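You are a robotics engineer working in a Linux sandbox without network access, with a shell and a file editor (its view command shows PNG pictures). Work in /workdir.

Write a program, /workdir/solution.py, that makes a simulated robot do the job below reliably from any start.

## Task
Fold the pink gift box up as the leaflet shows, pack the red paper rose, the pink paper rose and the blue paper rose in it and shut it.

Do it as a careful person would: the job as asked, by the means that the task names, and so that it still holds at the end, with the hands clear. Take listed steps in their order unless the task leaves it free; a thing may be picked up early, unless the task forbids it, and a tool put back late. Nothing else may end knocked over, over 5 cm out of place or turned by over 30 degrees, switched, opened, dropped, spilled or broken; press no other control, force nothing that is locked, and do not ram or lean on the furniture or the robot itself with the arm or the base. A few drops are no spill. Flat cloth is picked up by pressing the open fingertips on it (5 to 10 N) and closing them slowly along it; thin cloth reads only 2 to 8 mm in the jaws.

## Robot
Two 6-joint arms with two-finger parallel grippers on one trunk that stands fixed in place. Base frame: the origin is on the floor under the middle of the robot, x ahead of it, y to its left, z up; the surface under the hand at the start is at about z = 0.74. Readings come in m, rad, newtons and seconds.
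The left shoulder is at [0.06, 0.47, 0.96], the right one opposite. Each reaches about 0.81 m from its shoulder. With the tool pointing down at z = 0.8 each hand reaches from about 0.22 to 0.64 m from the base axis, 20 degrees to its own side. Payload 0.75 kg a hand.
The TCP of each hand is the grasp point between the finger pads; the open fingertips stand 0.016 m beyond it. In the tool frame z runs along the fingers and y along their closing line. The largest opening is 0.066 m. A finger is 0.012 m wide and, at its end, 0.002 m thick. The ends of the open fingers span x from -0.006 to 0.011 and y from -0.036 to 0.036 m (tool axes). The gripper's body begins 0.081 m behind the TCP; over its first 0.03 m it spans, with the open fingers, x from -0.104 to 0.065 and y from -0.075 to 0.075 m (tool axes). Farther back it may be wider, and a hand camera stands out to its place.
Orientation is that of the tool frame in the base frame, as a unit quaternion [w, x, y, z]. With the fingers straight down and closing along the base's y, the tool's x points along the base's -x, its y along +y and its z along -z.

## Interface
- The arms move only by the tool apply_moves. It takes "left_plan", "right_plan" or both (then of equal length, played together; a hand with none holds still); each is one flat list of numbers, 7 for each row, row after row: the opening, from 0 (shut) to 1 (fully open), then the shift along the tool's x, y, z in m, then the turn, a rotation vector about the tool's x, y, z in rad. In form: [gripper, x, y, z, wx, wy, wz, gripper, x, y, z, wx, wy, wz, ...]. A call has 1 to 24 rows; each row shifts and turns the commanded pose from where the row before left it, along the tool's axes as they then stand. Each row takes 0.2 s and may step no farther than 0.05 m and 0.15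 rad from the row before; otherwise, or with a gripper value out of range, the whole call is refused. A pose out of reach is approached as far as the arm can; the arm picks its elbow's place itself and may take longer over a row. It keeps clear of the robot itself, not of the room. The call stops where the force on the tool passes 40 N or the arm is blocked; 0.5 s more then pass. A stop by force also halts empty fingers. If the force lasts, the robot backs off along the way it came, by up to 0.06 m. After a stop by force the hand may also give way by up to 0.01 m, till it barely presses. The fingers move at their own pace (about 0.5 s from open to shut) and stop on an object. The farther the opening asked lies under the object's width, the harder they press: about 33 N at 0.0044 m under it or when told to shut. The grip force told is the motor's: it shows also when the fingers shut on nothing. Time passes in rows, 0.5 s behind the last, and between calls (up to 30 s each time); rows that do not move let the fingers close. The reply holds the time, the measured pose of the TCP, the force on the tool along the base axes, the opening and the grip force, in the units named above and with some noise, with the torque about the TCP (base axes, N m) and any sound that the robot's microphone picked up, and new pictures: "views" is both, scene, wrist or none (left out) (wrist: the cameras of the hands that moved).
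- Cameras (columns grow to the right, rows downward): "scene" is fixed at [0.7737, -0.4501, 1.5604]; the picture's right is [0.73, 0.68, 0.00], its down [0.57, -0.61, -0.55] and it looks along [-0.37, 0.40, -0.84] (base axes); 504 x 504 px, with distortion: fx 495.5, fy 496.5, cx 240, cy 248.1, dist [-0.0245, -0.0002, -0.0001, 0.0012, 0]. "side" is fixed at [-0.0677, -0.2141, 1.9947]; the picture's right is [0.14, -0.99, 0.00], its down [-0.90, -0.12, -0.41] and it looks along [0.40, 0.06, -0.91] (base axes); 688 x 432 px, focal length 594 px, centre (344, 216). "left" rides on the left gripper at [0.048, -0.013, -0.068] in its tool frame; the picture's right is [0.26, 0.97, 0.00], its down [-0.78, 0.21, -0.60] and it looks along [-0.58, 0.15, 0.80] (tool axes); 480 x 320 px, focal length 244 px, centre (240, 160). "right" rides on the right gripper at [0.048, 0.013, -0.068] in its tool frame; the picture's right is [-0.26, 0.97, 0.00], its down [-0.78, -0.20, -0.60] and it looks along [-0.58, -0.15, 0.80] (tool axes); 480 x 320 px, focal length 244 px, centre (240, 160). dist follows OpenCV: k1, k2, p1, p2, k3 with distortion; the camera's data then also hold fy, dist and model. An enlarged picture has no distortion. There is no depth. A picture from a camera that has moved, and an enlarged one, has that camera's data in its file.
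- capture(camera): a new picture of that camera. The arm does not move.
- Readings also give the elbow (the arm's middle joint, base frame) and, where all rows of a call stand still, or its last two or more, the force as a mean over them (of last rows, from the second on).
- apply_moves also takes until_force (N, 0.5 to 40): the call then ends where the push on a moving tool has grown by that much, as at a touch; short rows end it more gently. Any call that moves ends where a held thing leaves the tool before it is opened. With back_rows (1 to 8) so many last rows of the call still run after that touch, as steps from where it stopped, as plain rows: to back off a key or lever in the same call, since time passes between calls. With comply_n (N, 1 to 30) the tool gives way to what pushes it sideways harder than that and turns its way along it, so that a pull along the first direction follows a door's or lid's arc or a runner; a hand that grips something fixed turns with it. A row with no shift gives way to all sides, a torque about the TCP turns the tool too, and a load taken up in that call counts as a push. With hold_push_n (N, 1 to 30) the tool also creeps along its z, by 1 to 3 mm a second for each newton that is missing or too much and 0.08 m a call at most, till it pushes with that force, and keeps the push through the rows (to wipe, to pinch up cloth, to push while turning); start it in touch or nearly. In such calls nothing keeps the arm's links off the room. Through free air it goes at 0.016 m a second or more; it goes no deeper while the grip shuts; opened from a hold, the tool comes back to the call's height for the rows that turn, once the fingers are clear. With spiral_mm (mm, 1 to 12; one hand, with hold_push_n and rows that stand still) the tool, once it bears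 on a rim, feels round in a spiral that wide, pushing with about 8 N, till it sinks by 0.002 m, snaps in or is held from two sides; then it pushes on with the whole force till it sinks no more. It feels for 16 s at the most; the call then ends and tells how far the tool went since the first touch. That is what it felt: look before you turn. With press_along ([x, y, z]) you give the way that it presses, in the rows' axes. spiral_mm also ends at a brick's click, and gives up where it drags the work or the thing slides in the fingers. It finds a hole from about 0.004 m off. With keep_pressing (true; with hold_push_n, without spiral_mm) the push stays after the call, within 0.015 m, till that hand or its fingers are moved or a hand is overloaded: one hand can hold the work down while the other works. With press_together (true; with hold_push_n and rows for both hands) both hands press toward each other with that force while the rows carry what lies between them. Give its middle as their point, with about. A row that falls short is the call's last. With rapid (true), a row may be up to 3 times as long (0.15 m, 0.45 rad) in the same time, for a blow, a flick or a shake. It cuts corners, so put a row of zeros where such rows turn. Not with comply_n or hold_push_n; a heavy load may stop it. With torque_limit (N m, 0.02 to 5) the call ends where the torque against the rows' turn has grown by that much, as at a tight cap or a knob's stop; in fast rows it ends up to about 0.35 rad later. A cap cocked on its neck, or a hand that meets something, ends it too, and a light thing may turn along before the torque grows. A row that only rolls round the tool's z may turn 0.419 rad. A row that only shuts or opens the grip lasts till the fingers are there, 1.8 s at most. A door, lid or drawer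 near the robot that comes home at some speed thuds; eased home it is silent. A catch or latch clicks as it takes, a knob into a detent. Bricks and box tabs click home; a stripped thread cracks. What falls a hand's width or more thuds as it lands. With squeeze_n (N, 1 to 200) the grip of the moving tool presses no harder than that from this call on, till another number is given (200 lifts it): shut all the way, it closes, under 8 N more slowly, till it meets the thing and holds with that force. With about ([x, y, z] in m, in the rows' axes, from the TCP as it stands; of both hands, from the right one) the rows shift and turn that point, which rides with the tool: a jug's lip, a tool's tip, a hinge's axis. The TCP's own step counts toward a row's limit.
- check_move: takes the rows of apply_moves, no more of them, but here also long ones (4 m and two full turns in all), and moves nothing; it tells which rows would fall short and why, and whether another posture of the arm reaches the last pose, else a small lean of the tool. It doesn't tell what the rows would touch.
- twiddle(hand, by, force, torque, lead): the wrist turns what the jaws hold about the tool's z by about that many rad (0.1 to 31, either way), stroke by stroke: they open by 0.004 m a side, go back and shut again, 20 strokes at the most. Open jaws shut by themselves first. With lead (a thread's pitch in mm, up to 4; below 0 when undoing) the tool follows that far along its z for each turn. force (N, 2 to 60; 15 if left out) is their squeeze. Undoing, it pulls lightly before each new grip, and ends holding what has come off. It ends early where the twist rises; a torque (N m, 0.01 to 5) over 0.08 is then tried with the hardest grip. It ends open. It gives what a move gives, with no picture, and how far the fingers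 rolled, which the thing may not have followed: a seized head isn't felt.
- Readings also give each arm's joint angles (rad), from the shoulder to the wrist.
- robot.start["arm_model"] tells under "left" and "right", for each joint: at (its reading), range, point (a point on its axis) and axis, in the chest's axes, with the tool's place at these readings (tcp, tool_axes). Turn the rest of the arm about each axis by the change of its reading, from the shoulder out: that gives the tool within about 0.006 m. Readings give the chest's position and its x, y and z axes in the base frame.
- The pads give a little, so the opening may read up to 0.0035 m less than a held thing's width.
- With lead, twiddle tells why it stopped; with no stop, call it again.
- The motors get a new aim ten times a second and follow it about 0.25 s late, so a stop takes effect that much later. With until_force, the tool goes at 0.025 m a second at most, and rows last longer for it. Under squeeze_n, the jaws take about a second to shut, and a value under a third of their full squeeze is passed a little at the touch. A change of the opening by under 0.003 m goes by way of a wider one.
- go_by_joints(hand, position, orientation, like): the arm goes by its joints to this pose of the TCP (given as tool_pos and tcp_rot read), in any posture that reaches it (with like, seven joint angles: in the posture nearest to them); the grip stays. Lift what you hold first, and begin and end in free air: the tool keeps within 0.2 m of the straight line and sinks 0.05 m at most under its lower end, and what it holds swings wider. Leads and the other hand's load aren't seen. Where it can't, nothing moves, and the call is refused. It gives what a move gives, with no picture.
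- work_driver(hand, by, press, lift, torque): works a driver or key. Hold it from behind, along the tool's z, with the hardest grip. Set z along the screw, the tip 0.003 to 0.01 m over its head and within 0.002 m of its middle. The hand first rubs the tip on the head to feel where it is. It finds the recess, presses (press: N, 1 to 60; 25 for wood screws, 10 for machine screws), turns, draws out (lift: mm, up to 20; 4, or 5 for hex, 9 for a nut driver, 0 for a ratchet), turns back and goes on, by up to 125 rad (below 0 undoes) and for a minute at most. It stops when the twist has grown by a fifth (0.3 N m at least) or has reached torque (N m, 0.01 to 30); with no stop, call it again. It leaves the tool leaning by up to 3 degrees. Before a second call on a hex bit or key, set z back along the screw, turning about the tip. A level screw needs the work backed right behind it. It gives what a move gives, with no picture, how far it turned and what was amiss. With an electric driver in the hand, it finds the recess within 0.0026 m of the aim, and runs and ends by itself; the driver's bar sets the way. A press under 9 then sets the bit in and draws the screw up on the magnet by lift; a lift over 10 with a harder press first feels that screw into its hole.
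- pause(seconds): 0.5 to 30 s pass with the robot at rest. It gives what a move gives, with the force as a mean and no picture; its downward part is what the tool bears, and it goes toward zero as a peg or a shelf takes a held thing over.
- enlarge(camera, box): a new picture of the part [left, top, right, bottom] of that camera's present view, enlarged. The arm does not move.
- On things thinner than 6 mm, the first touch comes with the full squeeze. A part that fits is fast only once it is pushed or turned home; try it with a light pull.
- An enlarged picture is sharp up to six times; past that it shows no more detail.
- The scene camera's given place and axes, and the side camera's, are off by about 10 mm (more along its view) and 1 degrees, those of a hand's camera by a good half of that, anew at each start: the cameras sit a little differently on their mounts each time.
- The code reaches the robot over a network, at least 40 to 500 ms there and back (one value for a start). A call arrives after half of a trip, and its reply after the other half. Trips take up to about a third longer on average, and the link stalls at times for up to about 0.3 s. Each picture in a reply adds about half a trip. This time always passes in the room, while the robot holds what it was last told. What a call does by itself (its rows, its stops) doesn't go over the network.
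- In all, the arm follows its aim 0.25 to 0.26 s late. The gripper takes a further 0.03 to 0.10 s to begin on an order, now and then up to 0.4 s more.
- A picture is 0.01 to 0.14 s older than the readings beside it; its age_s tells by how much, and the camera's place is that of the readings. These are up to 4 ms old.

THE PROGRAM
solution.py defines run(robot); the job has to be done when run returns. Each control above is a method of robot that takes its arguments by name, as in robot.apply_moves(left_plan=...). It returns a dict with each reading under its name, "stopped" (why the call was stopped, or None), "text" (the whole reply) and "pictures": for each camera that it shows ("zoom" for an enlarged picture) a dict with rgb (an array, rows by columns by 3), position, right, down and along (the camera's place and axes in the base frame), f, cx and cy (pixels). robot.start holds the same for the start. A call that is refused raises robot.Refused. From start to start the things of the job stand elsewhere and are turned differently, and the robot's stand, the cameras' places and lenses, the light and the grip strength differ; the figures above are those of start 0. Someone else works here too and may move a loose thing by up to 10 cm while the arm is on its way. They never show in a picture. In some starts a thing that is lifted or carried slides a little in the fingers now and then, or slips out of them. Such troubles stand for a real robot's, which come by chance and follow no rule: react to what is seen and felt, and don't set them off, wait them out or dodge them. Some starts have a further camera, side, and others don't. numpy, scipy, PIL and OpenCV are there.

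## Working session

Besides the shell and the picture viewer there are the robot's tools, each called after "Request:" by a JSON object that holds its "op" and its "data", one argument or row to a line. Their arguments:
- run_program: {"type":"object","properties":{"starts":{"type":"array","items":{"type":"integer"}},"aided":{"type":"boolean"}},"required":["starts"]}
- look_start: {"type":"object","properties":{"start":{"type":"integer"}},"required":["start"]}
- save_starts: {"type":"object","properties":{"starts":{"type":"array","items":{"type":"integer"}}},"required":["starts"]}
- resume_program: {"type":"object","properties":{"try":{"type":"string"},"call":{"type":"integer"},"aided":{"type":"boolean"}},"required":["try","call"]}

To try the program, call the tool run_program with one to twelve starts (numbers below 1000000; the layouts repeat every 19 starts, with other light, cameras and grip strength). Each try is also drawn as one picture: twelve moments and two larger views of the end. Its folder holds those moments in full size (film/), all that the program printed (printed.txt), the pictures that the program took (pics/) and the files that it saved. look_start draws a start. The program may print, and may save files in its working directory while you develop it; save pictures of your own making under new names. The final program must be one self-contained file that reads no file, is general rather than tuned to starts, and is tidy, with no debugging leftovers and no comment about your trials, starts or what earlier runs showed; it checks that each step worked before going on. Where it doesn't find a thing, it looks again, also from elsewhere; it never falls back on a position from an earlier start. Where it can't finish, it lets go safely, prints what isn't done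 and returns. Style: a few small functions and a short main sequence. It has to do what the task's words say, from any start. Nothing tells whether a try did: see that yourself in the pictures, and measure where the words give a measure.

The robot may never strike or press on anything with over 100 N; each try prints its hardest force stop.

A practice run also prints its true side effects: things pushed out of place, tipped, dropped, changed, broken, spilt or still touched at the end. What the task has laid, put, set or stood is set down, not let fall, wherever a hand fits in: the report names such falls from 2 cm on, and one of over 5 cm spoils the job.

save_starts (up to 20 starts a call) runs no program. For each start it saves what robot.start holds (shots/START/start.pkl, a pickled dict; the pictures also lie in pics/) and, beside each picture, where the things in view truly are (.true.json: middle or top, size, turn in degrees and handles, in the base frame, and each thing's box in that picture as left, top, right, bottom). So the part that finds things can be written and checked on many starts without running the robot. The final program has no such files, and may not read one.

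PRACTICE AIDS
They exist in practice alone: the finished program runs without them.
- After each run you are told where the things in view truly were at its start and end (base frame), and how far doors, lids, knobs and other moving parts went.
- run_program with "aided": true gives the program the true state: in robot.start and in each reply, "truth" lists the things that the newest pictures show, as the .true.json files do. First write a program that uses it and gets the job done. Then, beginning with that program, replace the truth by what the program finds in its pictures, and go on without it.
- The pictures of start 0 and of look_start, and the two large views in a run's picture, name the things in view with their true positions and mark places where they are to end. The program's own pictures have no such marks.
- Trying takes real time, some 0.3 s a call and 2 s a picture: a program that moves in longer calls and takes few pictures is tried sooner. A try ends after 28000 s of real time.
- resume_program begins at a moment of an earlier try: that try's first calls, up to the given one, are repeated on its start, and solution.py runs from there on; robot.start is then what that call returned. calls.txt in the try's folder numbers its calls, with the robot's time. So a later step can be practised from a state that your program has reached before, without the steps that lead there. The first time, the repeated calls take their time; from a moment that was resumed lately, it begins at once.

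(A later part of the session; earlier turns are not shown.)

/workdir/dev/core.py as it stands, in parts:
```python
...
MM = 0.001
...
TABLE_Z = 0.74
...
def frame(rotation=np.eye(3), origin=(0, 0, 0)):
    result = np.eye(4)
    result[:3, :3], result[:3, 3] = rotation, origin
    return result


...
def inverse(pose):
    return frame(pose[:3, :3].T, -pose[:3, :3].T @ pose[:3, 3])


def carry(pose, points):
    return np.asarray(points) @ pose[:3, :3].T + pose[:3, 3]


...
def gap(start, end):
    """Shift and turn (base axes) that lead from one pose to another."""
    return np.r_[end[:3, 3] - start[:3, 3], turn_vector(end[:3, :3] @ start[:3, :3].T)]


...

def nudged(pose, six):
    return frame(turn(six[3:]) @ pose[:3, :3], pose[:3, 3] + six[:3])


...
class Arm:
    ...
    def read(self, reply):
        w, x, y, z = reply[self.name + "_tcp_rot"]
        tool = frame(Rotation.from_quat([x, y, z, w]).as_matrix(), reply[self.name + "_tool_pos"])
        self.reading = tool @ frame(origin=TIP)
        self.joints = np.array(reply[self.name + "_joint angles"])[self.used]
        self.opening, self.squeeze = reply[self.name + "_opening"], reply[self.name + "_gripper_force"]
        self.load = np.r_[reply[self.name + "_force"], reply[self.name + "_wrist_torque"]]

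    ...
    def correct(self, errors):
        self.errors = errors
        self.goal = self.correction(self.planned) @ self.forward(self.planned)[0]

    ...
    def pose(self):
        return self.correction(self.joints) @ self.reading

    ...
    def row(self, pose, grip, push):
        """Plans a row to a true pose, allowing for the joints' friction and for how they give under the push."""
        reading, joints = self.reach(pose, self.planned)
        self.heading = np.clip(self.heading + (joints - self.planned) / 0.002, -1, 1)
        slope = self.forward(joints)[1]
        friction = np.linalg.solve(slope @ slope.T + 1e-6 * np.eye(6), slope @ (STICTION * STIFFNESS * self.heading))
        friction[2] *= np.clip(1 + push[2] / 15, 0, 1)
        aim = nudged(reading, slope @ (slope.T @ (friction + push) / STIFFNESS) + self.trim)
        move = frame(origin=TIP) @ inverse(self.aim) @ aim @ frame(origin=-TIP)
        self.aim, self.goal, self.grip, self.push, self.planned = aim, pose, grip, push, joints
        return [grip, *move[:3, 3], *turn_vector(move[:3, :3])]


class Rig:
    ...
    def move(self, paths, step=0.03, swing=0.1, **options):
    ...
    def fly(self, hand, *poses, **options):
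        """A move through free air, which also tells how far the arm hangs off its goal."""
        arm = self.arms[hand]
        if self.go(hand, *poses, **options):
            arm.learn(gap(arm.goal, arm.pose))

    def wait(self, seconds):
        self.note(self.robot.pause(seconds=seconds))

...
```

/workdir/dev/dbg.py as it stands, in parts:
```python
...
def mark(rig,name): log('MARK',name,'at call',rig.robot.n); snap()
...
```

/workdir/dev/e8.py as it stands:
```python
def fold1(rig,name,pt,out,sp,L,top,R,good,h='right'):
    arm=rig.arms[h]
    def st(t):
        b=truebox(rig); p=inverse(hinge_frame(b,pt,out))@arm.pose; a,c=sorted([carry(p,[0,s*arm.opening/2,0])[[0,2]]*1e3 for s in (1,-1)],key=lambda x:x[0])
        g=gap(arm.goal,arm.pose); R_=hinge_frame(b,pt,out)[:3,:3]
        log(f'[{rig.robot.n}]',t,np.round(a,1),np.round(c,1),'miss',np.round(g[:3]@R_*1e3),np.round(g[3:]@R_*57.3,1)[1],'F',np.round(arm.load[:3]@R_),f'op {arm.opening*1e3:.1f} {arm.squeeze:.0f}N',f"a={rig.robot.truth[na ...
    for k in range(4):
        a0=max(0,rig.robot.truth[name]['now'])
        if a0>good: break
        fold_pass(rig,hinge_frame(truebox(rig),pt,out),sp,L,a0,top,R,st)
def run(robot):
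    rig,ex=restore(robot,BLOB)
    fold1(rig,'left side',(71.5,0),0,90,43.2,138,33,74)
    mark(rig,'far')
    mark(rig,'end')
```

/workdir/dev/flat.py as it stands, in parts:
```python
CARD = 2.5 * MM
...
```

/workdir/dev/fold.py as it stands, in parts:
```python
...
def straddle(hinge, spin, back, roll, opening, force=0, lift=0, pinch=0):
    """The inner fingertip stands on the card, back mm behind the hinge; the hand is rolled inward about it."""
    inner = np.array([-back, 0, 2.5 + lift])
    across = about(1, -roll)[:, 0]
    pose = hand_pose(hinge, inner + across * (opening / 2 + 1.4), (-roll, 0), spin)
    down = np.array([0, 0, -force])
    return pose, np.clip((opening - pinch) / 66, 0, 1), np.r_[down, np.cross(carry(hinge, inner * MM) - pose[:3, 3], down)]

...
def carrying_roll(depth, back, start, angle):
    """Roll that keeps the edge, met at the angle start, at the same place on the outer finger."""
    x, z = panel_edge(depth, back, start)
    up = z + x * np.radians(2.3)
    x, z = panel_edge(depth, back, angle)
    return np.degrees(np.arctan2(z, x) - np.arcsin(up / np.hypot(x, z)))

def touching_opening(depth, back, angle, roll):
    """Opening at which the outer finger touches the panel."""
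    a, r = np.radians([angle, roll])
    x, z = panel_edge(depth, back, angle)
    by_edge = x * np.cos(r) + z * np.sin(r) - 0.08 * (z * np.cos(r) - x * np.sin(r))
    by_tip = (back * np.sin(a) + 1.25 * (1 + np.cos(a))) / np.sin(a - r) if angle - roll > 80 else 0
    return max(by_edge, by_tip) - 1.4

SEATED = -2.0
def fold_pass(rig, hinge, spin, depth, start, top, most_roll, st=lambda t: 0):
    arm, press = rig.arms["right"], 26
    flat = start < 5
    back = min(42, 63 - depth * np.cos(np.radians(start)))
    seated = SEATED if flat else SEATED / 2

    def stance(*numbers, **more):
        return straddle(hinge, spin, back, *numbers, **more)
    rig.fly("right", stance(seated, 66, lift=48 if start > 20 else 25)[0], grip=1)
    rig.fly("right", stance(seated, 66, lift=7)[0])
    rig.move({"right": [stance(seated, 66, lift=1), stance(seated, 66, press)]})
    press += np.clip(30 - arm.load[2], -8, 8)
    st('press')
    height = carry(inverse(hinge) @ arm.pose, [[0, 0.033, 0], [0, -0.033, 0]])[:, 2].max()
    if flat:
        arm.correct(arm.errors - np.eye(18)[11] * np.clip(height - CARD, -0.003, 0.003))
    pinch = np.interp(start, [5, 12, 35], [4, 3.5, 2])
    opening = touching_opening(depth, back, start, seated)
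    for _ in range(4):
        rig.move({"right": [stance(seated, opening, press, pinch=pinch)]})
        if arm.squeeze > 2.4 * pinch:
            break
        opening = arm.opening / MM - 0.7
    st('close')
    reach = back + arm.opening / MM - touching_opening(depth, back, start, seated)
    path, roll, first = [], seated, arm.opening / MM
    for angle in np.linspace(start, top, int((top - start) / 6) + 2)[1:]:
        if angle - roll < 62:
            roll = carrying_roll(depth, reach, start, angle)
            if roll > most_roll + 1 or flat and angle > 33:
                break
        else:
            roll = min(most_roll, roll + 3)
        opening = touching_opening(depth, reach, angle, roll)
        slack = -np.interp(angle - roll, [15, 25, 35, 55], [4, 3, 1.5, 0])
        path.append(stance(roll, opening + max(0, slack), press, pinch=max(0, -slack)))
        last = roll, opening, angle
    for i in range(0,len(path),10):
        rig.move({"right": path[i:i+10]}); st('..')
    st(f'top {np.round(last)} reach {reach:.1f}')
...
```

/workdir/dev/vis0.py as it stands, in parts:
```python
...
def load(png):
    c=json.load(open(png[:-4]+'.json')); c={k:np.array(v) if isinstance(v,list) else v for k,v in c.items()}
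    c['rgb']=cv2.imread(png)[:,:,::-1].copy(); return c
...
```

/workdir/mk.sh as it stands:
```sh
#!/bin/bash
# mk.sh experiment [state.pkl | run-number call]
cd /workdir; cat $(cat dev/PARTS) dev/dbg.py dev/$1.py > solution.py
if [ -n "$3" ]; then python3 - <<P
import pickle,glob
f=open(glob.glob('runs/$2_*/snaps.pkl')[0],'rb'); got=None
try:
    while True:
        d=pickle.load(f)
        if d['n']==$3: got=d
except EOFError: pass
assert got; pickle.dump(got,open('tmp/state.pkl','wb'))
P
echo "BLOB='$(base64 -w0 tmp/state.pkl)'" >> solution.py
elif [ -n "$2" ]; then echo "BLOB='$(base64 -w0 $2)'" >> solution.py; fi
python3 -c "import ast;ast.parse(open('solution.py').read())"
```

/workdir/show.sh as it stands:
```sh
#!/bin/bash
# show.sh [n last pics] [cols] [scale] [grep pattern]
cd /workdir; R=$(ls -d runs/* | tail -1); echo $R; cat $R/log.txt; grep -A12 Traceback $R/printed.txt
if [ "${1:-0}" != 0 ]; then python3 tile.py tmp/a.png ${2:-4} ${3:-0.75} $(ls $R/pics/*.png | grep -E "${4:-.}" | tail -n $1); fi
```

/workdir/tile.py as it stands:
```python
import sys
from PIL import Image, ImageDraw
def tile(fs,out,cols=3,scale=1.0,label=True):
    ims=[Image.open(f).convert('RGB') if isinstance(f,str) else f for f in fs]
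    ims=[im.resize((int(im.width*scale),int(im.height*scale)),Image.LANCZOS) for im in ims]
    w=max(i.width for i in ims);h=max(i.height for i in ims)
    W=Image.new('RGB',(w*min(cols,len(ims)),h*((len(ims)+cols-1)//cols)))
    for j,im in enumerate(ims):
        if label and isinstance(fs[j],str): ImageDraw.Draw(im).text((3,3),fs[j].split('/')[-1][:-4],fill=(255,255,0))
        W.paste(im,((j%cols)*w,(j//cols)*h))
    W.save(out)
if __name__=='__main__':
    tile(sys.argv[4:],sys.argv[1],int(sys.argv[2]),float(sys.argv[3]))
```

```bash
cd /workdir; ./show.sh | cut -c1-170 | head -60
```

```text
runs/027_start1
[102] press [-17.8   3.9] [48.1  1.8] miss [1. 1. 2.] -0.2 F [-3. -4. 24.] op 65.9 0N a=0.1 [0.357, -0.058] 171.0
[104] close [-17.6   2.4] [42.3  0.5] miss [1. 1. 0.] -0.2 F [ 5.  7. 33.] op 59.9 16N a=0.6 [0.357, -0.058] 171.0
[105] .. [-17.8   3.1] [36.8 21.4] miss [ 1.  1. -0.] 0.4 F [ 6. 10. 31.] op 57.6 8N a=29.5 [0.357, -0.058] 171.0
[105] top [19. 58. 30.] reach 18.0 [-17.8   3.1] [36.8 21.4] miss [ 1.  1. -0.] 0.4 F [ 6. 10. 31.] op 57.6 8N a=29.5 [0.357, -0.058] 171.0
[107] off [-18.7  49.7] [47.2 49.4] miss [-1. -2. -3.] 0.3 F [-4. -9. -0.] op 65.9 0N a=10.9 [0.356, -0.059] 170.0
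[110] press [-17.3   2.7] [48.5  2.4] miss [2. 0. 1.] -0.7 F [ 0. -1. 20.] op 65.8 0N a=10.9 [0.356, -0.059] 170.0
[112] close [-17.3   2.3] [41.5  2. ] miss [2. 1. 0.] -0.7 F [ 4.  6. 34.] op 58.8 12N a=11.0 [0.356, -0.059] 170.0
[113] .. [-17.4   3.5] [28.3 29.7] miss [2. 1. 0.] 0.5 F [ 4.  7. 36.] op 52.7 10N a=53.9 [0.356, -0.059] 170.0
[113] top [30. 52. 57.] reach 18.2 [-17.4   3.5] [28.3 29.7] miss [2. 1. 0.] 0.5 F [ 4.  7. 36.] op 52.7 10N a=53.9 [0.356, -0.059] 170.0
   call 115 STOPPED stopped in row 3 (right hand): the force on the tool passed its limit at 42 N (the readings are from after the stop); the commanded pose is now the me
[115] off [-17.2   3.7] [36.  34.5] miss [0. 0. 0.] 0.0 F [-1.  0.  3.] op 61.5 0N a=26.3 [0.356, -0.059] 170.0
[118] press [-20.6   2.4] [45.3  1.7] miss [ 1. -1.  0.] -0.4 F [ 1.  3. 25.] op 65.9 1N a=26.3 [0.354, -0.061] 170.0
[120] close [-21.3   2.4] [36.3  1.7] miss [ 1. -1.  0.] -0.3 F [ 6.  9. 30.] op 57.6 8N a=26.3 [0.355, -0.061] 170.0
   call 121 STOPPED stopped in row 10 (right hand): the force on the tool passed its limit at 41 N (the readings are from after the stop); the commanded pose is now the m
[121] .. [-21.    4.4] [26.  31.7] miss [0. 0. 0.] 0.0 F [ 0. -0. -1.] op 54.3 0N a=36.0 [0.355, -0.061] 170.0
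[121] top [31. 45. 79.] reach 21.5 [-21.    4.4] [26.  31.7] miss [0. 0. 0.] 0.0 F [ 0. -0. -1.] op 54.3 0N a=36.0 [0.355, -0.061] 170.0
[123] off [-21.1  50.2] [44.8 49.9] miss [-1. -1. -2.] 0.2 F [-5. -8.  1.] op 65.9 0N a=36.0 [0.353, -0.062] 170.0
[126] press [-26.8   2.5] [39.1  2. ] miss [-0.  0.  0.] -0.6 F [ 1.  3. 23.] op 65.9 0N a=36.0 [0.353, -0.062] 170.0
[130] close [-26.7   2.3] [26.7  1.9] miss [-1.  1.  0.] -0.5 F [ 5.  7. 33.] op 53.4 4N a=47.0 [0.353, -0.062] 170.0
[131] .. [-27.2   3.7] [ 2.  20.3] miss [-1.  0. -0.] 1.0 F [ 4.  8. 31.] op 33.6 0N a=101.6 [0.353, -0.062] 170.0
[132] .. [-24.8   4.2] [-11.8  12.7] miss [3. 0. 1.] 0.1 F [ 2.  3. 24.] op 15.5 7N a=137.5 [0.353, -0.062] 170.0
[132] top [ 33.  14. 138.] reach 21.5 [-24.8   4.2] [-11.8  12.7] miss [3. 0. 1.] 0.1 F [ 2.  3. 24.] op 15.5 7N a=137.5 [0.353, -0.062] 170.0
   call 134 STOPPED stopped in row 5 (right hand): the force on the tool passed its limit at 42 N (the readings are from after the stop); the commanded pose is now the me
[134] off [-24.1   4.2] [25.6 35.8] miss [0. 0. 0.] 0.0 F [ 0. -0.  1.] op 58.9 0N a=82.1 [0.353, -0.062] 170.0
MARK far at call 134
MARK end at call 134
```

```bash
cd /workdir; python3 - <<'P'
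s=open('/workdir/dev/fold.py').read()
s=s[:s.index('SEATED =')]+'''SEATED = -2.0
def fold_pass(rig, hinge, spin, depth, start, top, most_roll, st=lambda t: 0):
    arm, press = rig.arms["right"], 26
    flat = start < 5
    back = min(42, 63 - depth * (np.cos(np.radians(start)) - 0.05 * np.sin(np.radians(start))))
    seated = SEATED if flat else SEATED / 2

    def stance(*numbers, **more):
        return straddle(hinge, spin, back, *numbers, **more)
    rig.fly("right", stance(seated, 66, lift=48 if start > 20 else 25)[0], grip=1)
    rig.fly("right", stance(seated, 66, lift=7)[0])
    rig.move({"right": [stance(seated, 66, lift=1), stance(seated, 66, press)]})
    press -= np.clip(arm.load[2] - 26, 0, 8)
    st('press')
    height = carry(inverse(hinge) @ arm.pose, [[0, 0.033, 0], [0, -0.033, 0]])[:, 2].max()
    if flat:
        arm.correct(arm.errors - np.eye(18)[11] * np.clip(height - CARD, -0.003, 0.003))
    pinch = np.interp(start, [5, 12, 35], [4, 3.5, 2])
    opening = touching_opening(depth, back, start, seated)
    for _ in range(4 if start < 32 else 1):
        rig.move({"right": [stance(seated, opening, press, pinch=pinch)]})
        if arm.squeeze > 2.2 * pinch:
            break
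        opening = arm.opening / MM - 0.7
    st('close')
    reach = back + (arm.opening / MM - touching_opening(depth, back, start, seated)) * (start < 32)
    path, roll = [], seated
    for angle in np.linspace(start, top, int((top - start) / 4) + 2)[1:]:
        if angle - roll < 50:
            roll = carrying_roll(depth, reach, start, angle)
            if roll > most_roll + 2 or flat and angle > 33:
                break
        else:
            roll = min(most_roll, roll + 3)
        opening = touching_opening(depth, reach, angle, roll)
        path.append(stance(roll, opening, press, pinch=np.interp(angle - roll, [15, 25, 35, 50], [4, 3, 1.5, 0])))
        last = roll, opening, angle
    rig.move({"right": path[::-2][::-1]})
    st(f'top {np.round(last)} reach {reach:.1f}')
    rig.wait(6 if last[2] > top - 1 else 2)
    rig.move({"right": [stance(last[0], o, 12) for o in np.linspace(last[1], 66, 4)[1:]]
              + [stance(last[0], 66, lift=4), stance(last[0], 66, lift=30), stance(0, 66, lift=50)]})
    st('off')
'''
open('/workdir/dev/fold.py','w').write(s)
s=open('/workdir/dev/e8.py').read()
s=s.replace("    mark(rig,'end')","    fold1(rig,'right side',(-71.5,0),180,-90,43.2,138,33,74)\n    mark(rig,'end')")
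open('/workdir/dev/e8.py','w').write(s)
P
./mk.sh e8 020 99
```

```text
(no output)
```

Request:
{"op": "resume_program", "data": {
  "try": "020_start1",
  "call": 99,
  "aided": true
}}

```text
start 1: the program ran to its end; ended at 280 s after 65 calls; force stops 2, the hardest at 40 N; side effects: none; picture: runs/028_start1/film.png
truly, at the start (base frame, m): pink gift box middle [0.354, -0.061, 0.741], turned 171.0 degrees; paper rose middle [0.533, 0.154, 0.753], turned -14.0 degrees; pink gift box inside top [0.354, -0.063, 0.743], turned 171.0 degrees; paper rose middle [0.345, 0.172, 0.754], turned 61.0 degrees; paper rose middle [0.631, 0.075, 0.754], turned 99.0 degrees; glue applicator middle [0.52, 0.275, 0.804], turned -90.0 degrees; fringed pompom middle [0.39, 0.3, 0.751], turned 90.0 degrees; pink gift box inner wall middle [0.378, 0.084, 0.741], turned to 0.0 degrees (shut 90.0, open 0.0); pink gift box wall top middle [0.374, 0.06, 0.741], turned to 0.0 degrees (shut 90.0, open 0.0); pink gift box back wall middle [0.338, -0.158, 0.741], turned to -0.0 degrees (shut 90.0, open 0.0); pink gift box right back ear middle [0.247, -0.143, 0.741], turned to 0.0 degrees (shut 90.0, open 0.0); pink gift box front wall middle [0.37, 0.036, 0.741], turned to -0.0 degrees (shut 90.0, open 0.0); pink gift box right front ear middle [0.278, 0.052, 0.741], turned to -0.0 degrees (shut 90.0, open 0.0); pink gift box right side middle [0.262, -0.047, 0.741], turned to -0.0 degrees (shut 90.0, open 0.0); pink gift box left back ear middle [0.43, -0.173, 0.741], turned to 0.0 degrees (shut 90.0, open 0.0); pink gift box lid middle [0.324, -0.25, 0.741], turned to 0.0 degrees (shut 90.0, open 0.0)
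truly, at the end (base frame, m): pink gift box middle [0.34, -0.067, 0.741], turned 171.0 degrees; paper rose middle [0.533, 0.154, 0.753], turned -14.0 degrees; pink gift box inside top [0.34, -0.068, 0.743], turned 171.0 degrees; paper rose middle [0.345, 0.172, 0.754], turned 61.0 degrees; paper rose middle [0.631, 0.075, 0.754], turned 99.0 degrees; pink gift box right side middle [0.248, -0.052, 0.742], turned to 1.0 degrees (shut 90.0, open 0.0); pink gift box right back ear middle [0.233, -0.149, 0.742], turned to 0.4 degrees (shut 90.0, open 0.0); pink gift box right front ear middle [0.264, 0.047, 0.742], turned to 0.8 degrees (shut 90.0, open 0.0); pink gift box front wall middle [0.355, 0.031, 0.742], turned to 0.6 degrees (shut 90.0, open 0.0); pink gift box back wall middle [0.325, -0.164, 0.742], turned to 0.0 degrees (shut 90.0, open 0.0); pink gift box wall top middle [0.359, 0.055, 0.742], turned to -0.1 degrees (shut 90.0, open 0.0); pink gift box inner wall middle [0.363, 0.079, 0.742], turned to -0.0 degrees (shut 90.0, open 0.0); pink gift box left side middle [0.43, -0.081, 0.751], turned to 24.7 degrees (shut 90.0, open 0.0); pink gift box right lid wing middle [0.228, -0.245, 0.742], turned to -0.0 degrees (shut 90.0, open 0.0); pink gift box left back ear middle [0.415, -0.177, 0.75], turned to 0.1 degrees (shut 90.0, open 0.0); pink gift box left front ear middle [0.445, 0.019, 0.751], turned to 0.2 degrees (shut 90.0, open 0.0)
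truly, parts that move: pink gift box inner wall turns from 90 (shut) to 0 (open) degrees: 0 at the start, 0 to 0 on the way, -0 at the end; pink gift box wall top turns from 90 (shut) to 0 (open) degrees: 0 at the start, -0.1 to 0 on the way, -0.1 at the end; pink gift box back wall turns from 90 (shut) to 0 (open) degrees: -0 at the start, -0 to 0.2 on the way, 0 at the end; pink gift box right back ear turns from 90 (shut) to 0 (open) degrees: 0 at the start, 0 to 0.4 on the way, 0.4 at the end; pink gift box front wall turns from 90 (shut) to 0 (open) degrees: -0 at the start, -0 to 0.7 on the way, 0.6 at the end; pink gift box right front ear turns from 90 (shut) to 0 (open) degrees: -0 at the start, -0 to 0.8 on the way, 0.8 at the end; pink gift box right side turns from 90 (shut) to 0 (open) degrees: -0 at the start, -0 to 1 on the way, 1 at the end; pink gift box left back ear turns from 90 (shut) to 0 (open) degrees: 0 at the start, 0 to 0.2 on the way, 0.1 at the end
```

```bash
cd /workdir; ./show.sh | cut -c1-170 | head -60
```

```text
runs/028_start1
[102] press [-17.5   3.9] [48.3  1.8] miss [ 1. -0.  2.] -0.1 F [-6. -7. 23.] op 65.9 0N a=0.1 [0.357, -0.058] 171.0
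   call 103 STOPPED stopped in row 2 (right hand): the force on the tool passed its limit at 40 N (the readings are from after the stop); the commanded pose is now the me
[104] close [-16.8   2.4] [42.   0.8] miss [ 3. -0.  0.] -0.5 F [ 5.  7. 27.] op 58.8 13N a=0.6 [0.358, -0.058] 171.0
[105] top [21. 57. 32.] reach 16.9 [-17.1   3.1] [35.7 22.2] miss [ 2. -0. -0.] 0.6 F [ 5.  8. 24.] op 56.2 0N a=0.1 [0.358, -0.058] 171.0
[107] off [-16.1  50.9] [49.8 50.7] miss [ 1. -2. -2.] 0.2 F [-5. -8.  1.] op 65.9 0N a=0.3 [0.355, -0.06] 170.0
[110] press [-18.2   2.4] [47.7  0.8] miss [ 0. -1.  0.] -0.5 F [-0. -0. 26.] op 65.9 1N a=0.3 [0.355, -0.06] 170.0
[112] close [-18.6   2.4] [41.6  0.9] miss [ 1. -1.  0.] -0.6 F [ 1.  2. 25.] op 60.2 16N a=0.7 [0.356, -0.06] 171.0
[113] top [20. 58. 32.] reach 18.3 [-18.7   3.3] [30.5 20.6] miss [-2. -1. -1.] 0.6 F [ 3.  4. 25.] op 52.1 0N a=0.1 [0.356, -0.06] 170.0
[115] off [-19.   49.6] [47.3 49.5] miss [-1. -4. -3.] 0.1 F [-5. -8.  0.] op 66.3 0N a=0.3 [0.354, -0.062] 171.0
[118] press [-18.3   2.6] [48.   0.1] miss [0. 1. 0.] 0.1 F [-2. -1. 19.] op 66.3 0N a=0.3 [0.354, -0.062] 171.0
[120] close [-17.3   2.5] [42.2  0.6] miss [1. 1. 0.] -0.2 F [ 6.  7. 22.] op 59.6 15N a=1.0 [0.354, -0.062] 171.0
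[121] top [20. 57. 32.] reach 17.7 [-15.2   3.1] [33.4 20.1] miss [-0.  0. -1.] 0.9 F [ 6.  7. 22.] op 51.5 0N a=5.4 [0.353, -0.062] 171.0
[123] off [-13.   54.5] [52.9 54.1] miss [ 2. -2.  2.] 0.3 F [-5. -9.  1.] op 65.9 0N a=5.4 [0.35, -0.065] 171.0
[126] press [-18.5   2.2] [47.4  1.3] miss [ 0.  1. -0.] -0.2 F [-1. -2. 21.] op 65.9 1N a=5.4 [0.35, -0.064] 171.0
[128] close [-18.5   2.3] [41.4  1.8] miss [1. 2. 0.] -0.6 F [ 3.  4. 23.] op 59.9 13N a=6.1 [0.351, -0.064] 171.0
[129] top [34. 53. 56.] reach 18.4 [-15.3   3.6] [28.  31.6] miss [ 3.  1. -0.] 0.8 F [ 7. 10. 21.] op 51.6 7N a=51.3 [0.35, -0.064] 171.0
[131] off [-14.5  55.5] [51.3 55.7] miss [1. 1. 3.] -0.2 F [-5. -7.  1.] op 65.8 0N a=24.8 [0.346, -0.067] 170.0
MARK far at call 131
[134] press [-17.8   2.5] [48.   0.3] miss [1. 1. 0.] -0.1 F [-2. -1. 23.] op 65.8 0N a=0.5 [0.346, -0.067] 170.0
[136] close [-16.8   2.6] [43.5  0.8] miss [2. 1. 0.] -0.3 F [ 1.  2. 22.] op 60.3 16N a=0.9 [0.346, -0.067] 170.0
[137] top [20. 58. 32.] reach 18.5 [-16.4   2.6] [33.1 20.9] miss [ 2.  2. -1.] -0.4 F [ 2.  5. 20.] op 52.8 0N a=0.3 [0.344, -0.067] 171.0
[139] off [-18.7  50. ] [47.2 50.1] miss [ 2.  1. -2.] -0.1 F [-1. -7. -3.] op 65.9 0N a=0.3 [0.343, -0.068] 171.0
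[142] press [-19.5   2.4] [46.1  0.4] miss [-1. -1.  0.] -0.3 F [ 2.  4. 24.] op 65.7 0N a=0.3 [0.343, -0.068] 171.0
[143] close [-19.    2.6] [43.5  1. ] miss [ 0. -1.  0.] -0.5 F [ 2.  7. 22.] op 62.6 16N a=0.7 [0.343, -0.067] 171.0
[144] top [19. 60. 32.] reach 20.7 [-19.6   2.8] [32.4 21.3] miss [-1. -0. -1.] -0.4 F [ 1.  5. 19.] op 55.2 0N a=0.4 [0.341, -0.067] 171.0
[146] off [-19.  51.] [46.7 51.1] miss [ 1. -2. -1.] -0.1 F [-2. -7. -2.] op 65.7 0N a=0.4 [0.341, -0.068] 171.0
   call 149 ["right hand out of reach, approached as far as the arm can: row 5 (row 5: the arm would meet the robot's body; short by 0.005 m and 0.017 rad)"]
[149] press [-18.2   2.5] [47.4  0.3] miss [0. 0. 0.] 0.0 F [ 1.  2. 19.] op 65.7 1N a=0.4 [0.341, -0.068] 171.0
   call 150 ["right hand out of reach, approached as far as the arm can: row 1 (row 1: the arm would meet the robot's body; short by 0.007 m and 0.017 rad)"]
   call 151 ["right hand out of reach, approached as far as the arm can: row 1 (row 1: the arm would meet the robot's body; short by 0.007 m and 0.017 rad)"]
[151] close [-18.    2.6] [43.8  0.6] miss [0. 0. 0.] 0.0 F [ 0.  1. 17.] op 61.8 13N a=0.5 [0.34, -0.068] 171.0
   call 152 STOPPED stopped in row 8 (right hand): the force on the tool passed its limit at 40 N (the readings are from after the stop); the commanded pose is now the me
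[152] top [19. 59. 32.] reach 20.0 [-18.8   2.9] [37.  23.4] miss [0. 0. 0.] 0.0 F [1. 2. 6.] op 59.5 0N a=0.5 [0.339, -0.067] 171.0
[154] off [-21.2  49.4] [44.7 49. ] miss [ 0.  1. -3.] 0.3 F [-3. -6. -2.] op 65.9 0N a=0.5 [0.338, -0.068] 171.0
   call 157 ["right hand out of reach, approached as far as the arm can: row 3 (row 3: the arm would meet the robot's body; short by 0.003 m and 0.0 rad)"]
[157] press [-18.1   2.6] [47.8  0.3] miss [0. 0. 0.] 0.0 F [1. 5. 4.] op 65.9 0N a=0.5 [0.338, -0.068] 171.0
   call 158 ["right hand out of reach, approached as far as the arm can: row 1 (row 1: the arm would meet the robot's body; short by 0.006 m and 0.017 rad)"]
   call 159 ["right hand out of reach, approached as far as the arm can: row 1 (row 1: the arm would meet the robot's body; short by 0.007 m and 0.017 rad)"]
   call 160 ["right hand out of reach, approached as far as the arm can: row 1 (row 1: the arm would meet the robot's body; short by 0.006 m and 0.017 rad)"]
   call 161 ["right hand out of reach, approached as far as the arm can: row 1 (row 1: the arm would meet the robot's body; short by 0.007 m and 0.017 rad)"]
[161] close [-11.1   2.5] [43.4  0.6] miss [0. 0. 0.] 0.0 F [1. 5. 4.] op 54.6 5N a=1.0 [0.34, -0.066] 171.0
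[162] top [22. 53. 32.] reach 12.8 [-11.7   2.5] [32.9 21.1] miss [ 3. -1. -1.] -0.5 F [ 4.  4. 24.] op 48.3 0N a=1.0 [0.34, -0.066] 171.0
[164] off [-15.5  44.1] [50.2 44.6] miss [ 1.  1. -8.] -0.4 F [-2. -7. -3.] op 65.7 0N a=1.0 [0.34, -0.067] 171.0
MARK end at call 164
```

```bash
cd /workdir; python3 - <<'P'
s=open('/workdir/dev/core.py').read()
s=s.replace('''        self.heading = np.clip(self.heading + (joints - self.planned) / 0.002, -1, 1)
''','''        change = 0.6 if push[2] < -15 else 2
        self.heading = np.clip(self.heading + np.clip((joints - self.planned) / 0.002, -change, change), -1, 1)
''')
open('/workdir/dev/core.py','w').write(s)
s=open('/workdir/dev/fold.py').read()
s=s[:s.index('SEATED =')]+'''SEATED = -2.2
def tip_heights(arm, hinge):
    """Heights (mm) of the inner and the outer fingertip."""
    tips = carry(inverse(hinge) @ arm.pose, np.outer([1, -1], [0, arm.opening / 2, 0]))
    return tips[np.argsort(tips[:, 0]), 2] / MM

def fold_pass(rig, hinge, spin, depth, start, top, most_roll, st=lambda t: 0):
    arm, press = rig.arms["right"], 27
    flat = start < 3.5
    back = min(42, 63 - depth * (np.cos(np.radians(start)) - 0.05 * np.sin(np.radians(start))))
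    seated = SEATED if start < 8 else SEATED / 2

    def stance(*numbers, **more):
        return straddle(hinge, spin, back, *numbers, **more)
    rig.fly("right", stance(seated, 66, lift=48 if start > 20 else 25)[0], grip=1)
    rig.fly("right", stance(seated, 66, lift=7)[0])
    rig.move({"right": [stance(seated, 66, lift=1), stance(seated, 66, press)]})
    press -= np.clip(arm.load[2] - 27, 0, 8)
    st('press')
    if flat:
        arm.correct(arm.errors - np.eye(18)[11] * np.clip(tip_heights(arm, hinge)[0] - 2.5, -3, 3) * MM)
    opening = touching_opening(depth, back, start, seated)
    for _ in range(4 if start < 32 else 1):
        rig.move({"right": [stance(seated, opening, press, pinch=1.5)] * 2})
        if arm.squeeze > 2.5:
            break
        opening = arm.opening / MM - 1.5
    st('close')
    felt = arm.opening / MM + arm.squeeze / 20
    reach = back + (felt - touching_opening(depth, back, start, seated)) * (start < 32)
    path, roll = [], seated
    if flat:
        inner, outer = tip_heights(arm, hinge)
        roll -= np.clip(outer - inner + 3.3, 0, 2)
        rig.move({"right": [stance(roll, felt, press), stance(roll, felt, press, pinch=4)]})
        st(f'seat {roll:.1f}')
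    elif start < 32:
        path = [stance(roll, felt, press, pinch=np.interp(start, [12, 30], [4, 2.5]))]
    steps = []
    for angle in np.linspace(start, top, int((top - start) / 3) + 2)[1:]:
        if angle - roll < 50:
            roll = carrying_roll(depth, reach, start, angle)
            if roll > most_roll + 2 or flat and angle > 28:
                break
        else:
            roll = min(most_roll, roll + 2.5)
        opening = touching_opening(depth, reach, angle, roll)
        steps.append(stance(roll, opening, press, pinch=np.interp(angle - roll, [15, 25, 35, 50], [4, 3.3, 1.5, 0])))
        last = roll, opening, angle
    rig.move({"right": path + steps[::-2][::-1]})
    st(f'top {np.round(last)} reach {reach:.1f}')
    rig.wait(6 if last[2] > top - 1 else 2)
    rig.move({"right": [stance(last[0], o, 16) for o in np.linspace(last[1], 66, 4)[1:]]
              + [stance(last[0], 66, lift=4), stance(last[0], 66, lift=30), stance(0, 66, lift=50)]})
    st('off')
'''
open('/workdir/dev/fold.py','w').write(s)
P
./mk.sh e8 020 99
```

```text
(no output)
```

Request:
{"op": "resume_program", "data": {
  "try": "020_start1",
  "call": 99,
  "aided": true
}}

```text
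start 1: the program ran to its end; ended at 270 s after 66 calls; force stops 3, the hardest at 48 N; side effects: gift on the floor; picture: runs/029_start1/film.png
truly, at the start (base frame, m): pink gift box middle [0.354, -0.061, 0.741], turned 171.0 degrees; paper rose middle [0.533, 0.154, 0.753], turned -14.0 degrees; pink gift box inside top [0.354, -0.063, 0.743], turned 171.0 degrees; paper rose middle [0.345, 0.172, 0.754], turned 61.0 degrees; paper rose middle [0.631, 0.075, 0.754], turned 99.0 degrees; glue applicator middle [0.52, 0.275, 0.804], turned -90.0 degrees; fringed pompom middle [0.39, 0.3, 0.751], turned 90.0 degrees; pink gift box inner wall middle [0.378, 0.084, 0.741], turned to 0.0 degrees (shut 90.0, open 0.0); pink gift box wall top middle [0.374, 0.06, 0.741], turned to 0.0 degrees (shut 90.0, open 0.0); pink gift box back wall middle [0.338, -0.158, 0.741], turned to -0.0 degrees (shut 90.0, open 0.0); pink gift box right back ear middle [0.247, -0.143, 0.741], turned to 0.0 degrees (shut 90.0, open 0.0); pink gift box front wall middle [0.37, 0.036, 0.741], turned to -0.0 degrees (shut 90.0, open 0.0); pink gift box right front ear middle [0.278, 0.052, 0.741], turned to -0.0 degrees (shut 90.0, open 0.0); pink gift box right side middle [0.262, -0.047, 0.741], turned to -0.0 degrees (shut 90.0, open 0.0); pink gift box left back ear middle [0.43, -0.173, 0.741], turned to 0.0 degrees (shut 90.0, open 0.0); pink gift box lid middle [0.324, -0.25, 0.741], turned to 0.0 degrees (shut 90.0, open 0.0)
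truly, at the end (base frame, m): pink gift box middle [0.435, -0.017, 0.002], turned -156.0 degrees; paper rose middle [0.533, 0.154, 0.753], turned -14.0 degrees; paper rose middle [0.345, 0.172, 0.754], turned 61.0 degrees; paper rose middle [0.631, 0.075, 0.754], turned 99.0 degrees; fringed pompom middle [0.39, 0.3, 0.751], turned 90.0 degrees; glue applicator middle [0.52, 0.275, 0.804], turned -90.0 degrees; dotted tin lid middle [0.475, 0.425, 0.752], turned -90.0 degrees; loop petal middle [0.379, 0.55, 0.751], turned -6.0 degrees; leaflet middle [0.727, -0.259, 0.873], turned -106.0 degrees; loop petal middle [0.389, 0.62, 0.751], turned 7.0 degrees; loop petal middle [0.549, 0.55, 0.751], turned 5.0 degrees
truly, parts that move: pink gift box inner wall turns from 90 (shut) to 0 (open) degrees: 0 at the start, 0 to 0 on the way, 0 at the end; pink gift box wall top turns from 90 (shut) to 0 (open) degrees: 0 at the start, 0 to 0 on the way, -0 at the end; pink gift box back wall turns from 90 (shut) to 0 (open) degrees: -0 at the start, -0.9 to 0.2 on the way, -0.9 at the end; pink gift box right back ear turns from 90 (shut) to 0 (open) degrees: 0 at the start, 0 to 0.4 on the way, 0.4 at the end; pink gift box front wall turns from 90 (shut) to 0 (open) degrees: -0 at the start, -0 to 0.6 on the way, 0.2 at the end; pink gift box right front ear turns from 90 (shut) to 0 (open) degrees: -0 at the start, -0 to 0.4 on the way, 0.3 at the end; pink gift box right side turns from 90 (shut) to 0 (open) degrees: -0 at the start, -0 to 0.4 on the way, 0.4 at the end; pink gift box left back ear turns from 90 (shut) to 0 (open) degrees: 0 at the start, 0 to 0.2 on the way, 0.2 at the end
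```

```bash
cd /workdir; ./show.sh | cut -c1-150 | head -60
```

```text
runs/029_start1
[102] press [-15.7   3.8] [50.1  2.2] miss [ 3. -1.  2.] -0.8 F [-1. -2. 27.] op 65.9 0N a=0.1 [0.357, -0.058] 171.0
[104] close [-15.2   2.4] [42.8  1. ] miss [ 3. -1.  0.] -0.7 F [ 5.  6. 27.] op 58.1 3N a=0.5 [0.357, -0.058] 171.0
[105] seat -4.0 [-15.3   2.5] [41.8 -0.1] miss [ 4. -1.  1.] -1.5 F [-4. -6. 25.] op 57.2 8N a=0.1 [0.358, -0.058] 170.0
[106] top [17. 57. 27.] reach 16.4 [-15.4   3.1] [37.6 19.4] miss [ 4. -1. -0.] 0.2 F [ 8.  9. 28.] op 55.5 8N a=26.8 [0.358, -0.058] 170.0
[108] off [-17.9  50.2] [48.1 50.2] miss [-2. -0. -2.] 0.0 F [-5. -9.  1.] op 66.0 0N a=9.6 [0.354, -0.06] 170.0
[111] press [-18.8   2.5] [47.1  1.3] miss [ 1. -1.  0.] -0.0 F [-2. -3. 23.] op 66.0 0N a=9.6 [0.354, -0.06] 170.0
[112] close [-19.3   2.3] [41.6  1.1] miss [ 1. -1. -0.] 0.0 F [ 2.  2. 25.] op 60.9 3N a=9.6 [0.355, -0.06] 170.0
[113] top [35. 52. 63.] reach 20.2 [-18.9   3.6] [24.6 32.2] miss [ 2. -1. -0.] 1.2 F [ 6.  9. 28.] op 52.1 7N a=59.2 [0.355, -0.06] 170.0
[115] off [-18.8  51. ] [47.3 50.8] miss [ 0. -1. -2.] 0.2 F [-5. -7.  1.] op 66.1 0N a=29.9 [0.353, -0.062] 170.0
[118] press [-25.4   2.6] [40.7  1.6] miss [-0.  0.  0.] -0.2 F [-1. -1. 24.] op 66.1 0N a=29.9 [0.353, -0.062] 170.0
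[120] close [-25.8   2.4] [34.5  1.8] miss [1. 0. 0.] -0.5 F [ 4.  5. 25.] op 60.4 9N a=30.9 [0.354, -0.062] 170.0
[121] top [ 33.  17. 138.] reach 26.2 [-24.3   3.6] [-9.1 13.5] miss [ 3. -1.  1.] 0.1 F [ 3.  4. 20.] op 18.2 3N a=126.7 [0.354, -0.062] 170.0
[123] off [-23.5  50.3] [42.2 49.8] miss [-2. -1. -2.] 0.4 F [-5. -7.  0.] op 65.8 0N a=75.4 [0.349, -0.064] 170.0
MARK far at call 123
   call 126 SOUND ['heard: thud']
[126] press [70.4 -0.3] [124.8  -2.6] miss [ 0.  3. -3.] -0.3 F [ 3.  1. 19.] op 65.8 0N a=0.4 [0.435, -0.017] -156.0
[130] close [70.5  2.8] [112.3   1. ] miss [-0.  3.  0.] -0.2 F [ 3.  2. 23.] op 50.6 1N a=0.4 [0.435, -0.017] -156.0
[131] seat -3.8 [70.4  2.6] [111.8  -0.2] miss [-0.  3.  0.] -0.4 F [-0. -1. 26.] op 50.1 10N a=0.4 [0.435, -0.017] -156.0
[132] top [20. 49. 27.] reach 8.8 [70.3  3.1] [105.2  18.4] miss [-2.  4. -1.] 0.1 F [-1.  0. 21.] op 44.5 0N a=0.4 [0.435, -0.017] -156.0
[134] off [69.3 48.6] [123.9  48.8] miss [-1.  1. -4.] -0.3 F [-5. -5. -2.] op 65.7 0N a=0.4 [0.435, -0.017] -156.0
[137] press [-18.1   5.2] [46.5  2.9] miss [-0. -0.  3.] -0.1 F [-2. -1. 23.] op 64.6 0N a=0.4 [0.435, -0.017] -156.0
[141] close [-7.8 -0.2] [45.3 -0.3] miss [11. -1. -2.] -2.1 F [12.  6. 26.] op 53.1 5N a=0.4 [0.435, -0.017] -156.0
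   call 142 STOPPED stopped in row 3 (right hand): the force on the tool passed its limit at 48 N (the readings are from after the stop); the commande
[142] seat -4.2 [-7.7  1.6] [45.9 -0.2] miss [0. 0. 0.] 0.0 F [-3. -1.  3.] op 53.7 0N a=0.4 [0.435, -0.017] -156.0
[143] top [19. 52. 27.] reach 11.5 [-5.7  0.4] [38.5 17.9] miss [10. -1. -2.] -2.6 F [21. 10. 29.] op 47.6 0N a=0.4 [0.435, -0.017] -156.0
[145] off [-18.2  47.9] [48.  48.5] miss [ 0. -0. -4.] -0.5 F [-9. -5. -2.] op 66.2 0N a=0.4 [0.435, -0.017] -156.0
[148] press [-17.9   2.3] [48.  -0.2] miss [ 1.  1. -0.] -0.0 F [-5. -2. 29.] op 66.0 0N a=0.4 [0.435, -0.017] -156.0
[151] close [-8.7  0.5] [47.5 -0. ] miss [ 9.  1. -1.] -1.6 F [ 9.  5. 29.] op 56.2 4N a=0.4 [0.435, -0.017] -156.0
   call 152 STOPPED stopped in row 3 (right hand): the force on the tool passed its limit at 48 N (the readings are from after the stop); the commande
[152] seat -4.2 [-8.6  2.7] [48.3  0.2] miss [0. 0. 0.] 0.0 F [0. 1. 0.] op 57.0 0N a=0.4 [0.435, -0.017] -156.0
[153] top [18. 55. 27.] reach 14.6 [-7.5  0.7] [39.8 18. ] miss [ 9.  1. -2.] -2.2 F [11.  6. 26.] op 50.4 0N a=0.4 [0.435, -0.017] -156.0
[155] off [-18.2  47.5] [47.3 47.9] miss [ 0. -0. -5.] -0.4 F [-7. -5. -3.] op 65.5 0N a=0.4 [0.435, -0.017] -156.0
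[158] press [-16.6   1.8] [48.7  0.2] miss [ 1.  1. -0.] -0.7 F [ 4.  4. 22.] op 65.4 0N a=0.4 [0.435, -0.017] -156.0
[161] close [-8.4  0.6] [48.4  0.6] miss [10.  1. -1.] -2.2 F [16.  8. 29.] op 56.8 3N a=0.4 [0.435, -0.017] -156.0
   call 162 STOPPED stopped in row 2 (right hand): the force on the tool passed its limit at 46 N (the readings are from after the stop); the commande
[162] seat -4.2 [-10.6   2.3] [49.3  0.8] miss [0. 0. 0.] 0.0 F [-1. -2.  1.] op 60.0 1N a=0.4 [0.435, -0.017] -156.0
[163] top [18. 55. 27.] reach 15.1 [-8.3  1.3] [39.6 18.9] miss [ 8.  0. -1.] -2.5 F [17.  8. 31.] op 51.0 0N a=0.4 [0.435, -0.017] -156.0
[165] off [-19.5  47.7] [46.4 47.9] miss [-1.  0. -5.] -0.1 F [-8. -5. -3.] op 65.9 0N a=0.4 [0.435, -0.017] -156.0
MARK end at call 165
```

```bash
cd /workdir; ls runs/029_start1/film; sed -n 122,130p runs/029_start1/calls.txt; python3 tile.py tmp/a.png 4 0.6 $(ls runs/029_start1/film/* | sed -n 7,10p)
```

```text
00_139s.png
01_147s.png
02_155s.png
03_164s.png
04_174s.png
05_186s.png
06_207s.png
07_220s.png
08_231s.png
09_244s.png
10_257s.png
11_270s.png
122 192.4 s pause
123 195.8 s apply_moves
124 197.7 s apply_moves
125 198.5 s apply_moves
126 200.1 s apply_moves
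127 201.5 s apply_moves
128 202.8 s apply_moves
129 204.2 s apply_moves
130 205.4 s apply_moves
```

View /workdir/tmp/a.png

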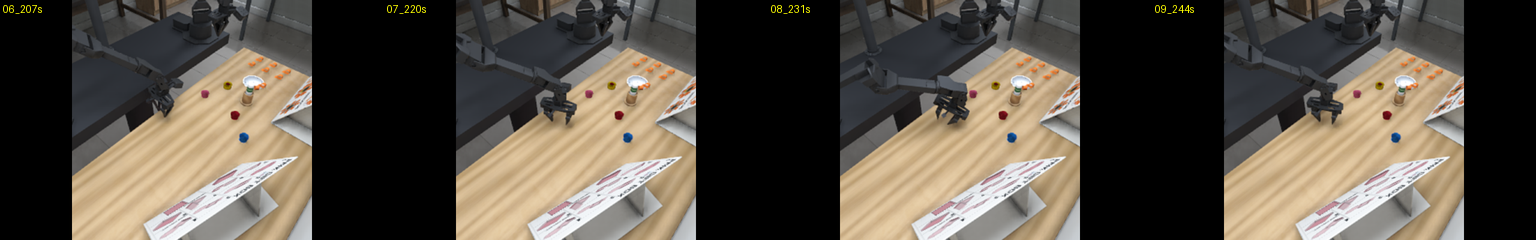

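```bash
cd /workdir; python3 - <<'P'
s=open('/workdir/dev/core.py').read()
s=s.replace('''    def wait(self, seconds):''','''    def hop(self, hand, pose, height=0.075, **options):
        """Up to this height over the table, across, and down to the pose."""
        start = self.arms[hand].goal
        over = [lifted(p, max(0, TABLE_Z + height - p[2, 3])) for p in (start, pose)]
        if np.abs(gap(start, pose)[:2]).max() > 0.02:
            self.fly(hand, *over, **options)
        self.fly(hand, pose, **options)

    def wait(self, seconds):''')
s=s.replace('''def nudged(pose, six):''','''def lifted(pose, height):
    return frame(origin=(0, 0, height)) @ pose


def nudged(pose, six):''')
open('/workdir/dev/core.py','w').write(s)
s=open('/workdir/dev/fold.py').read()
s=s.replace('''rig.fly("right", stance(seated, 66, lift=48 if start > 20 else 25)[0], grip=1)''','''rig.hop("right", stance(seated, 66, lift=50)[0], grip=1)''')
open('/workdir/dev/fold.py','w').write(s)
s=open('/workdir/dev/e8.py').read()
s=s.replace("43.2,138,33,74","43.2,148,33,78")
open('/workdir/dev/e8.py','w').write(s)
P
./mk.sh e8 029 123
```

```text
(no output)
```

Request:
{"op": "resume_program", "data": {
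  "try": "029_start1",
  "call": 123,
  "aided": true
}}

```text
start 1: the program ran to its end; ended at 281 s after 39 calls; force stops 0; side effects: none; picture: runs/030_start1/film.png
truly, at the start (base frame, m): pink gift box middle [0.354, -0.061, 0.741], turned 171.0 degrees; paper rose middle [0.533, 0.154, 0.753], turned -14.0 degrees; pink gift box inside top [0.354, -0.063, 0.743], turned 171.0 degrees; paper rose middle [0.345, 0.172, 0.754], turned 61.0 degrees; paper rose middle [0.631, 0.075, 0.754], turned 99.0 degrees; glue applicator middle [0.52, 0.275, 0.804], turned -90.0 degrees; fringed pompom middle [0.39, 0.3, 0.751], turned 90.0 degrees; pink gift box inner wall middle [0.378, 0.084, 0.741], turned to 0.0 degrees (shut 90.0, open 0.0); pink gift box wall top middle [0.374, 0.06, 0.741], turned to 0.0 degrees (shut 90.0, open 0.0); pink gift box back wall middle [0.338, -0.158, 0.741], turned to -0.0 degrees (shut 90.0, open 0.0); pink gift box right back ear middle [0.247, -0.143, 0.741], turned to 0.0 degrees (shut 90.0, open 0.0); pink gift box front wall middle [0.37, 0.036, 0.741], turned to -0.0 degrees (shut 90.0, open 0.0); pink gift box right front ear middle [0.278, 0.052, 0.741], turned to -0.0 degrees (shut 90.0, open 0.0); pink gift box right side middle [0.262, -0.047, 0.741], turned to -0.0 degrees (shut 90.0, open 0.0); pink gift box left back ear middle [0.43, -0.173, 0.741], turned to 0.0 degrees (shut 90.0, open 0.0); pink gift box lid middle [0.324, -0.25, 0.741], turned to 0.0 degrees (shut 90.0, open 0.0)
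truly, at the end (base frame, m): pink gift box middle [0.343, -0.065, 0.741], turned 171.0 degrees; paper rose middle [0.533, 0.154, 0.753], turned -14.0 degrees; pink gift box inside top [0.343, -0.066, 0.743], turned 171.0 degrees; paper rose middle [0.345, 0.172, 0.754], turned 61.0 degrees; paper rose middle [0.631, 0.075, 0.754], turned 99.0 degrees; pink gift box right side middle [0.268, -0.053, 0.763], turned to 77.8 degrees (shut 90.0, open 0.0); pink gift box right front ear middle [0.284, 0.046, 0.762], turned to -0.3 degrees (shut 90.0, open 0.0); pink gift box right back ear middle [0.253, -0.149, 0.762], turned to -0.2 degrees (shut 90.0, open 0.0); pink gift box front wall middle [0.359, 0.032, 0.742], turned to 0.6 degrees (shut 90.0, open 0.0); pink gift box back wall middle [0.328, -0.162, 0.742], turned to 0.1 degrees (shut 90.0, open 0.0); pink gift box wall top middle [0.363, 0.057, 0.742], turned to -0.1 degrees (shut 90.0, open 0.0); pink gift box left side middle [0.417, -0.076, 0.763], turned to 82.6 degrees (shut 90.0, open 0.0); pink gift box inner wall middle [0.367, 0.081, 0.742], turned to -0.0 degrees (shut 90.0, open 0.0); pink gift box left front ear middle [0.432, 0.023, 0.763], turned to 0.4 degrees (shut 90.0, open 0.0); pink gift box left back ear middle [0.401, -0.173, 0.763], turned to 0.7 degrees (shut 90.0, open 0.0); pink gift box right lid wing middle [0.23, -0.243, 0.742], turned to -0.0 degrees (shut 90.0, open 0.0)
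truly, parts that move: pink gift box inner wall turns from 90 (shut) to 0 (open) degrees: 0 at the start, 0 to 0 on the way, -0 at the end; pink gift box wall top turns from 90 (shut) to 0 (open) degrees: 0 at the start, -0.1 to 0 on the way, -0.1 at the end; pink gift box back wall turns from 90 (shut) to 0 (open) degrees: -0 at the start, -0 to 0.2 on the way, 0.1 at the end; pink gift box right back ear turns from 90 (shut) to 0 (open) degrees: 0 at the start, -0.2 to 0.5 on the way, -0.2 at the end; pink gift box front wall turns from 90 (shut) to 0 (open) degrees: -0 at the start, -0 to 0.6 on the way, 0.6 at the end; pink gift box right front ear turns from 90 (shut) to 0 (open) degrees: -0 at the start, -0.3 to 0.5 on the way, -0.3 at the end; pink gift box right side turns from 90 (shut) to 0 (open) degrees: -0 at the start, -0.1 to 133.6 on the way, 77.8 at the end; pink gift box left back ear turns from 90 (shut) to 0 (open) degrees: 0 at the start, -11.8 to 0.8 on the way, 0.7 at the end
```

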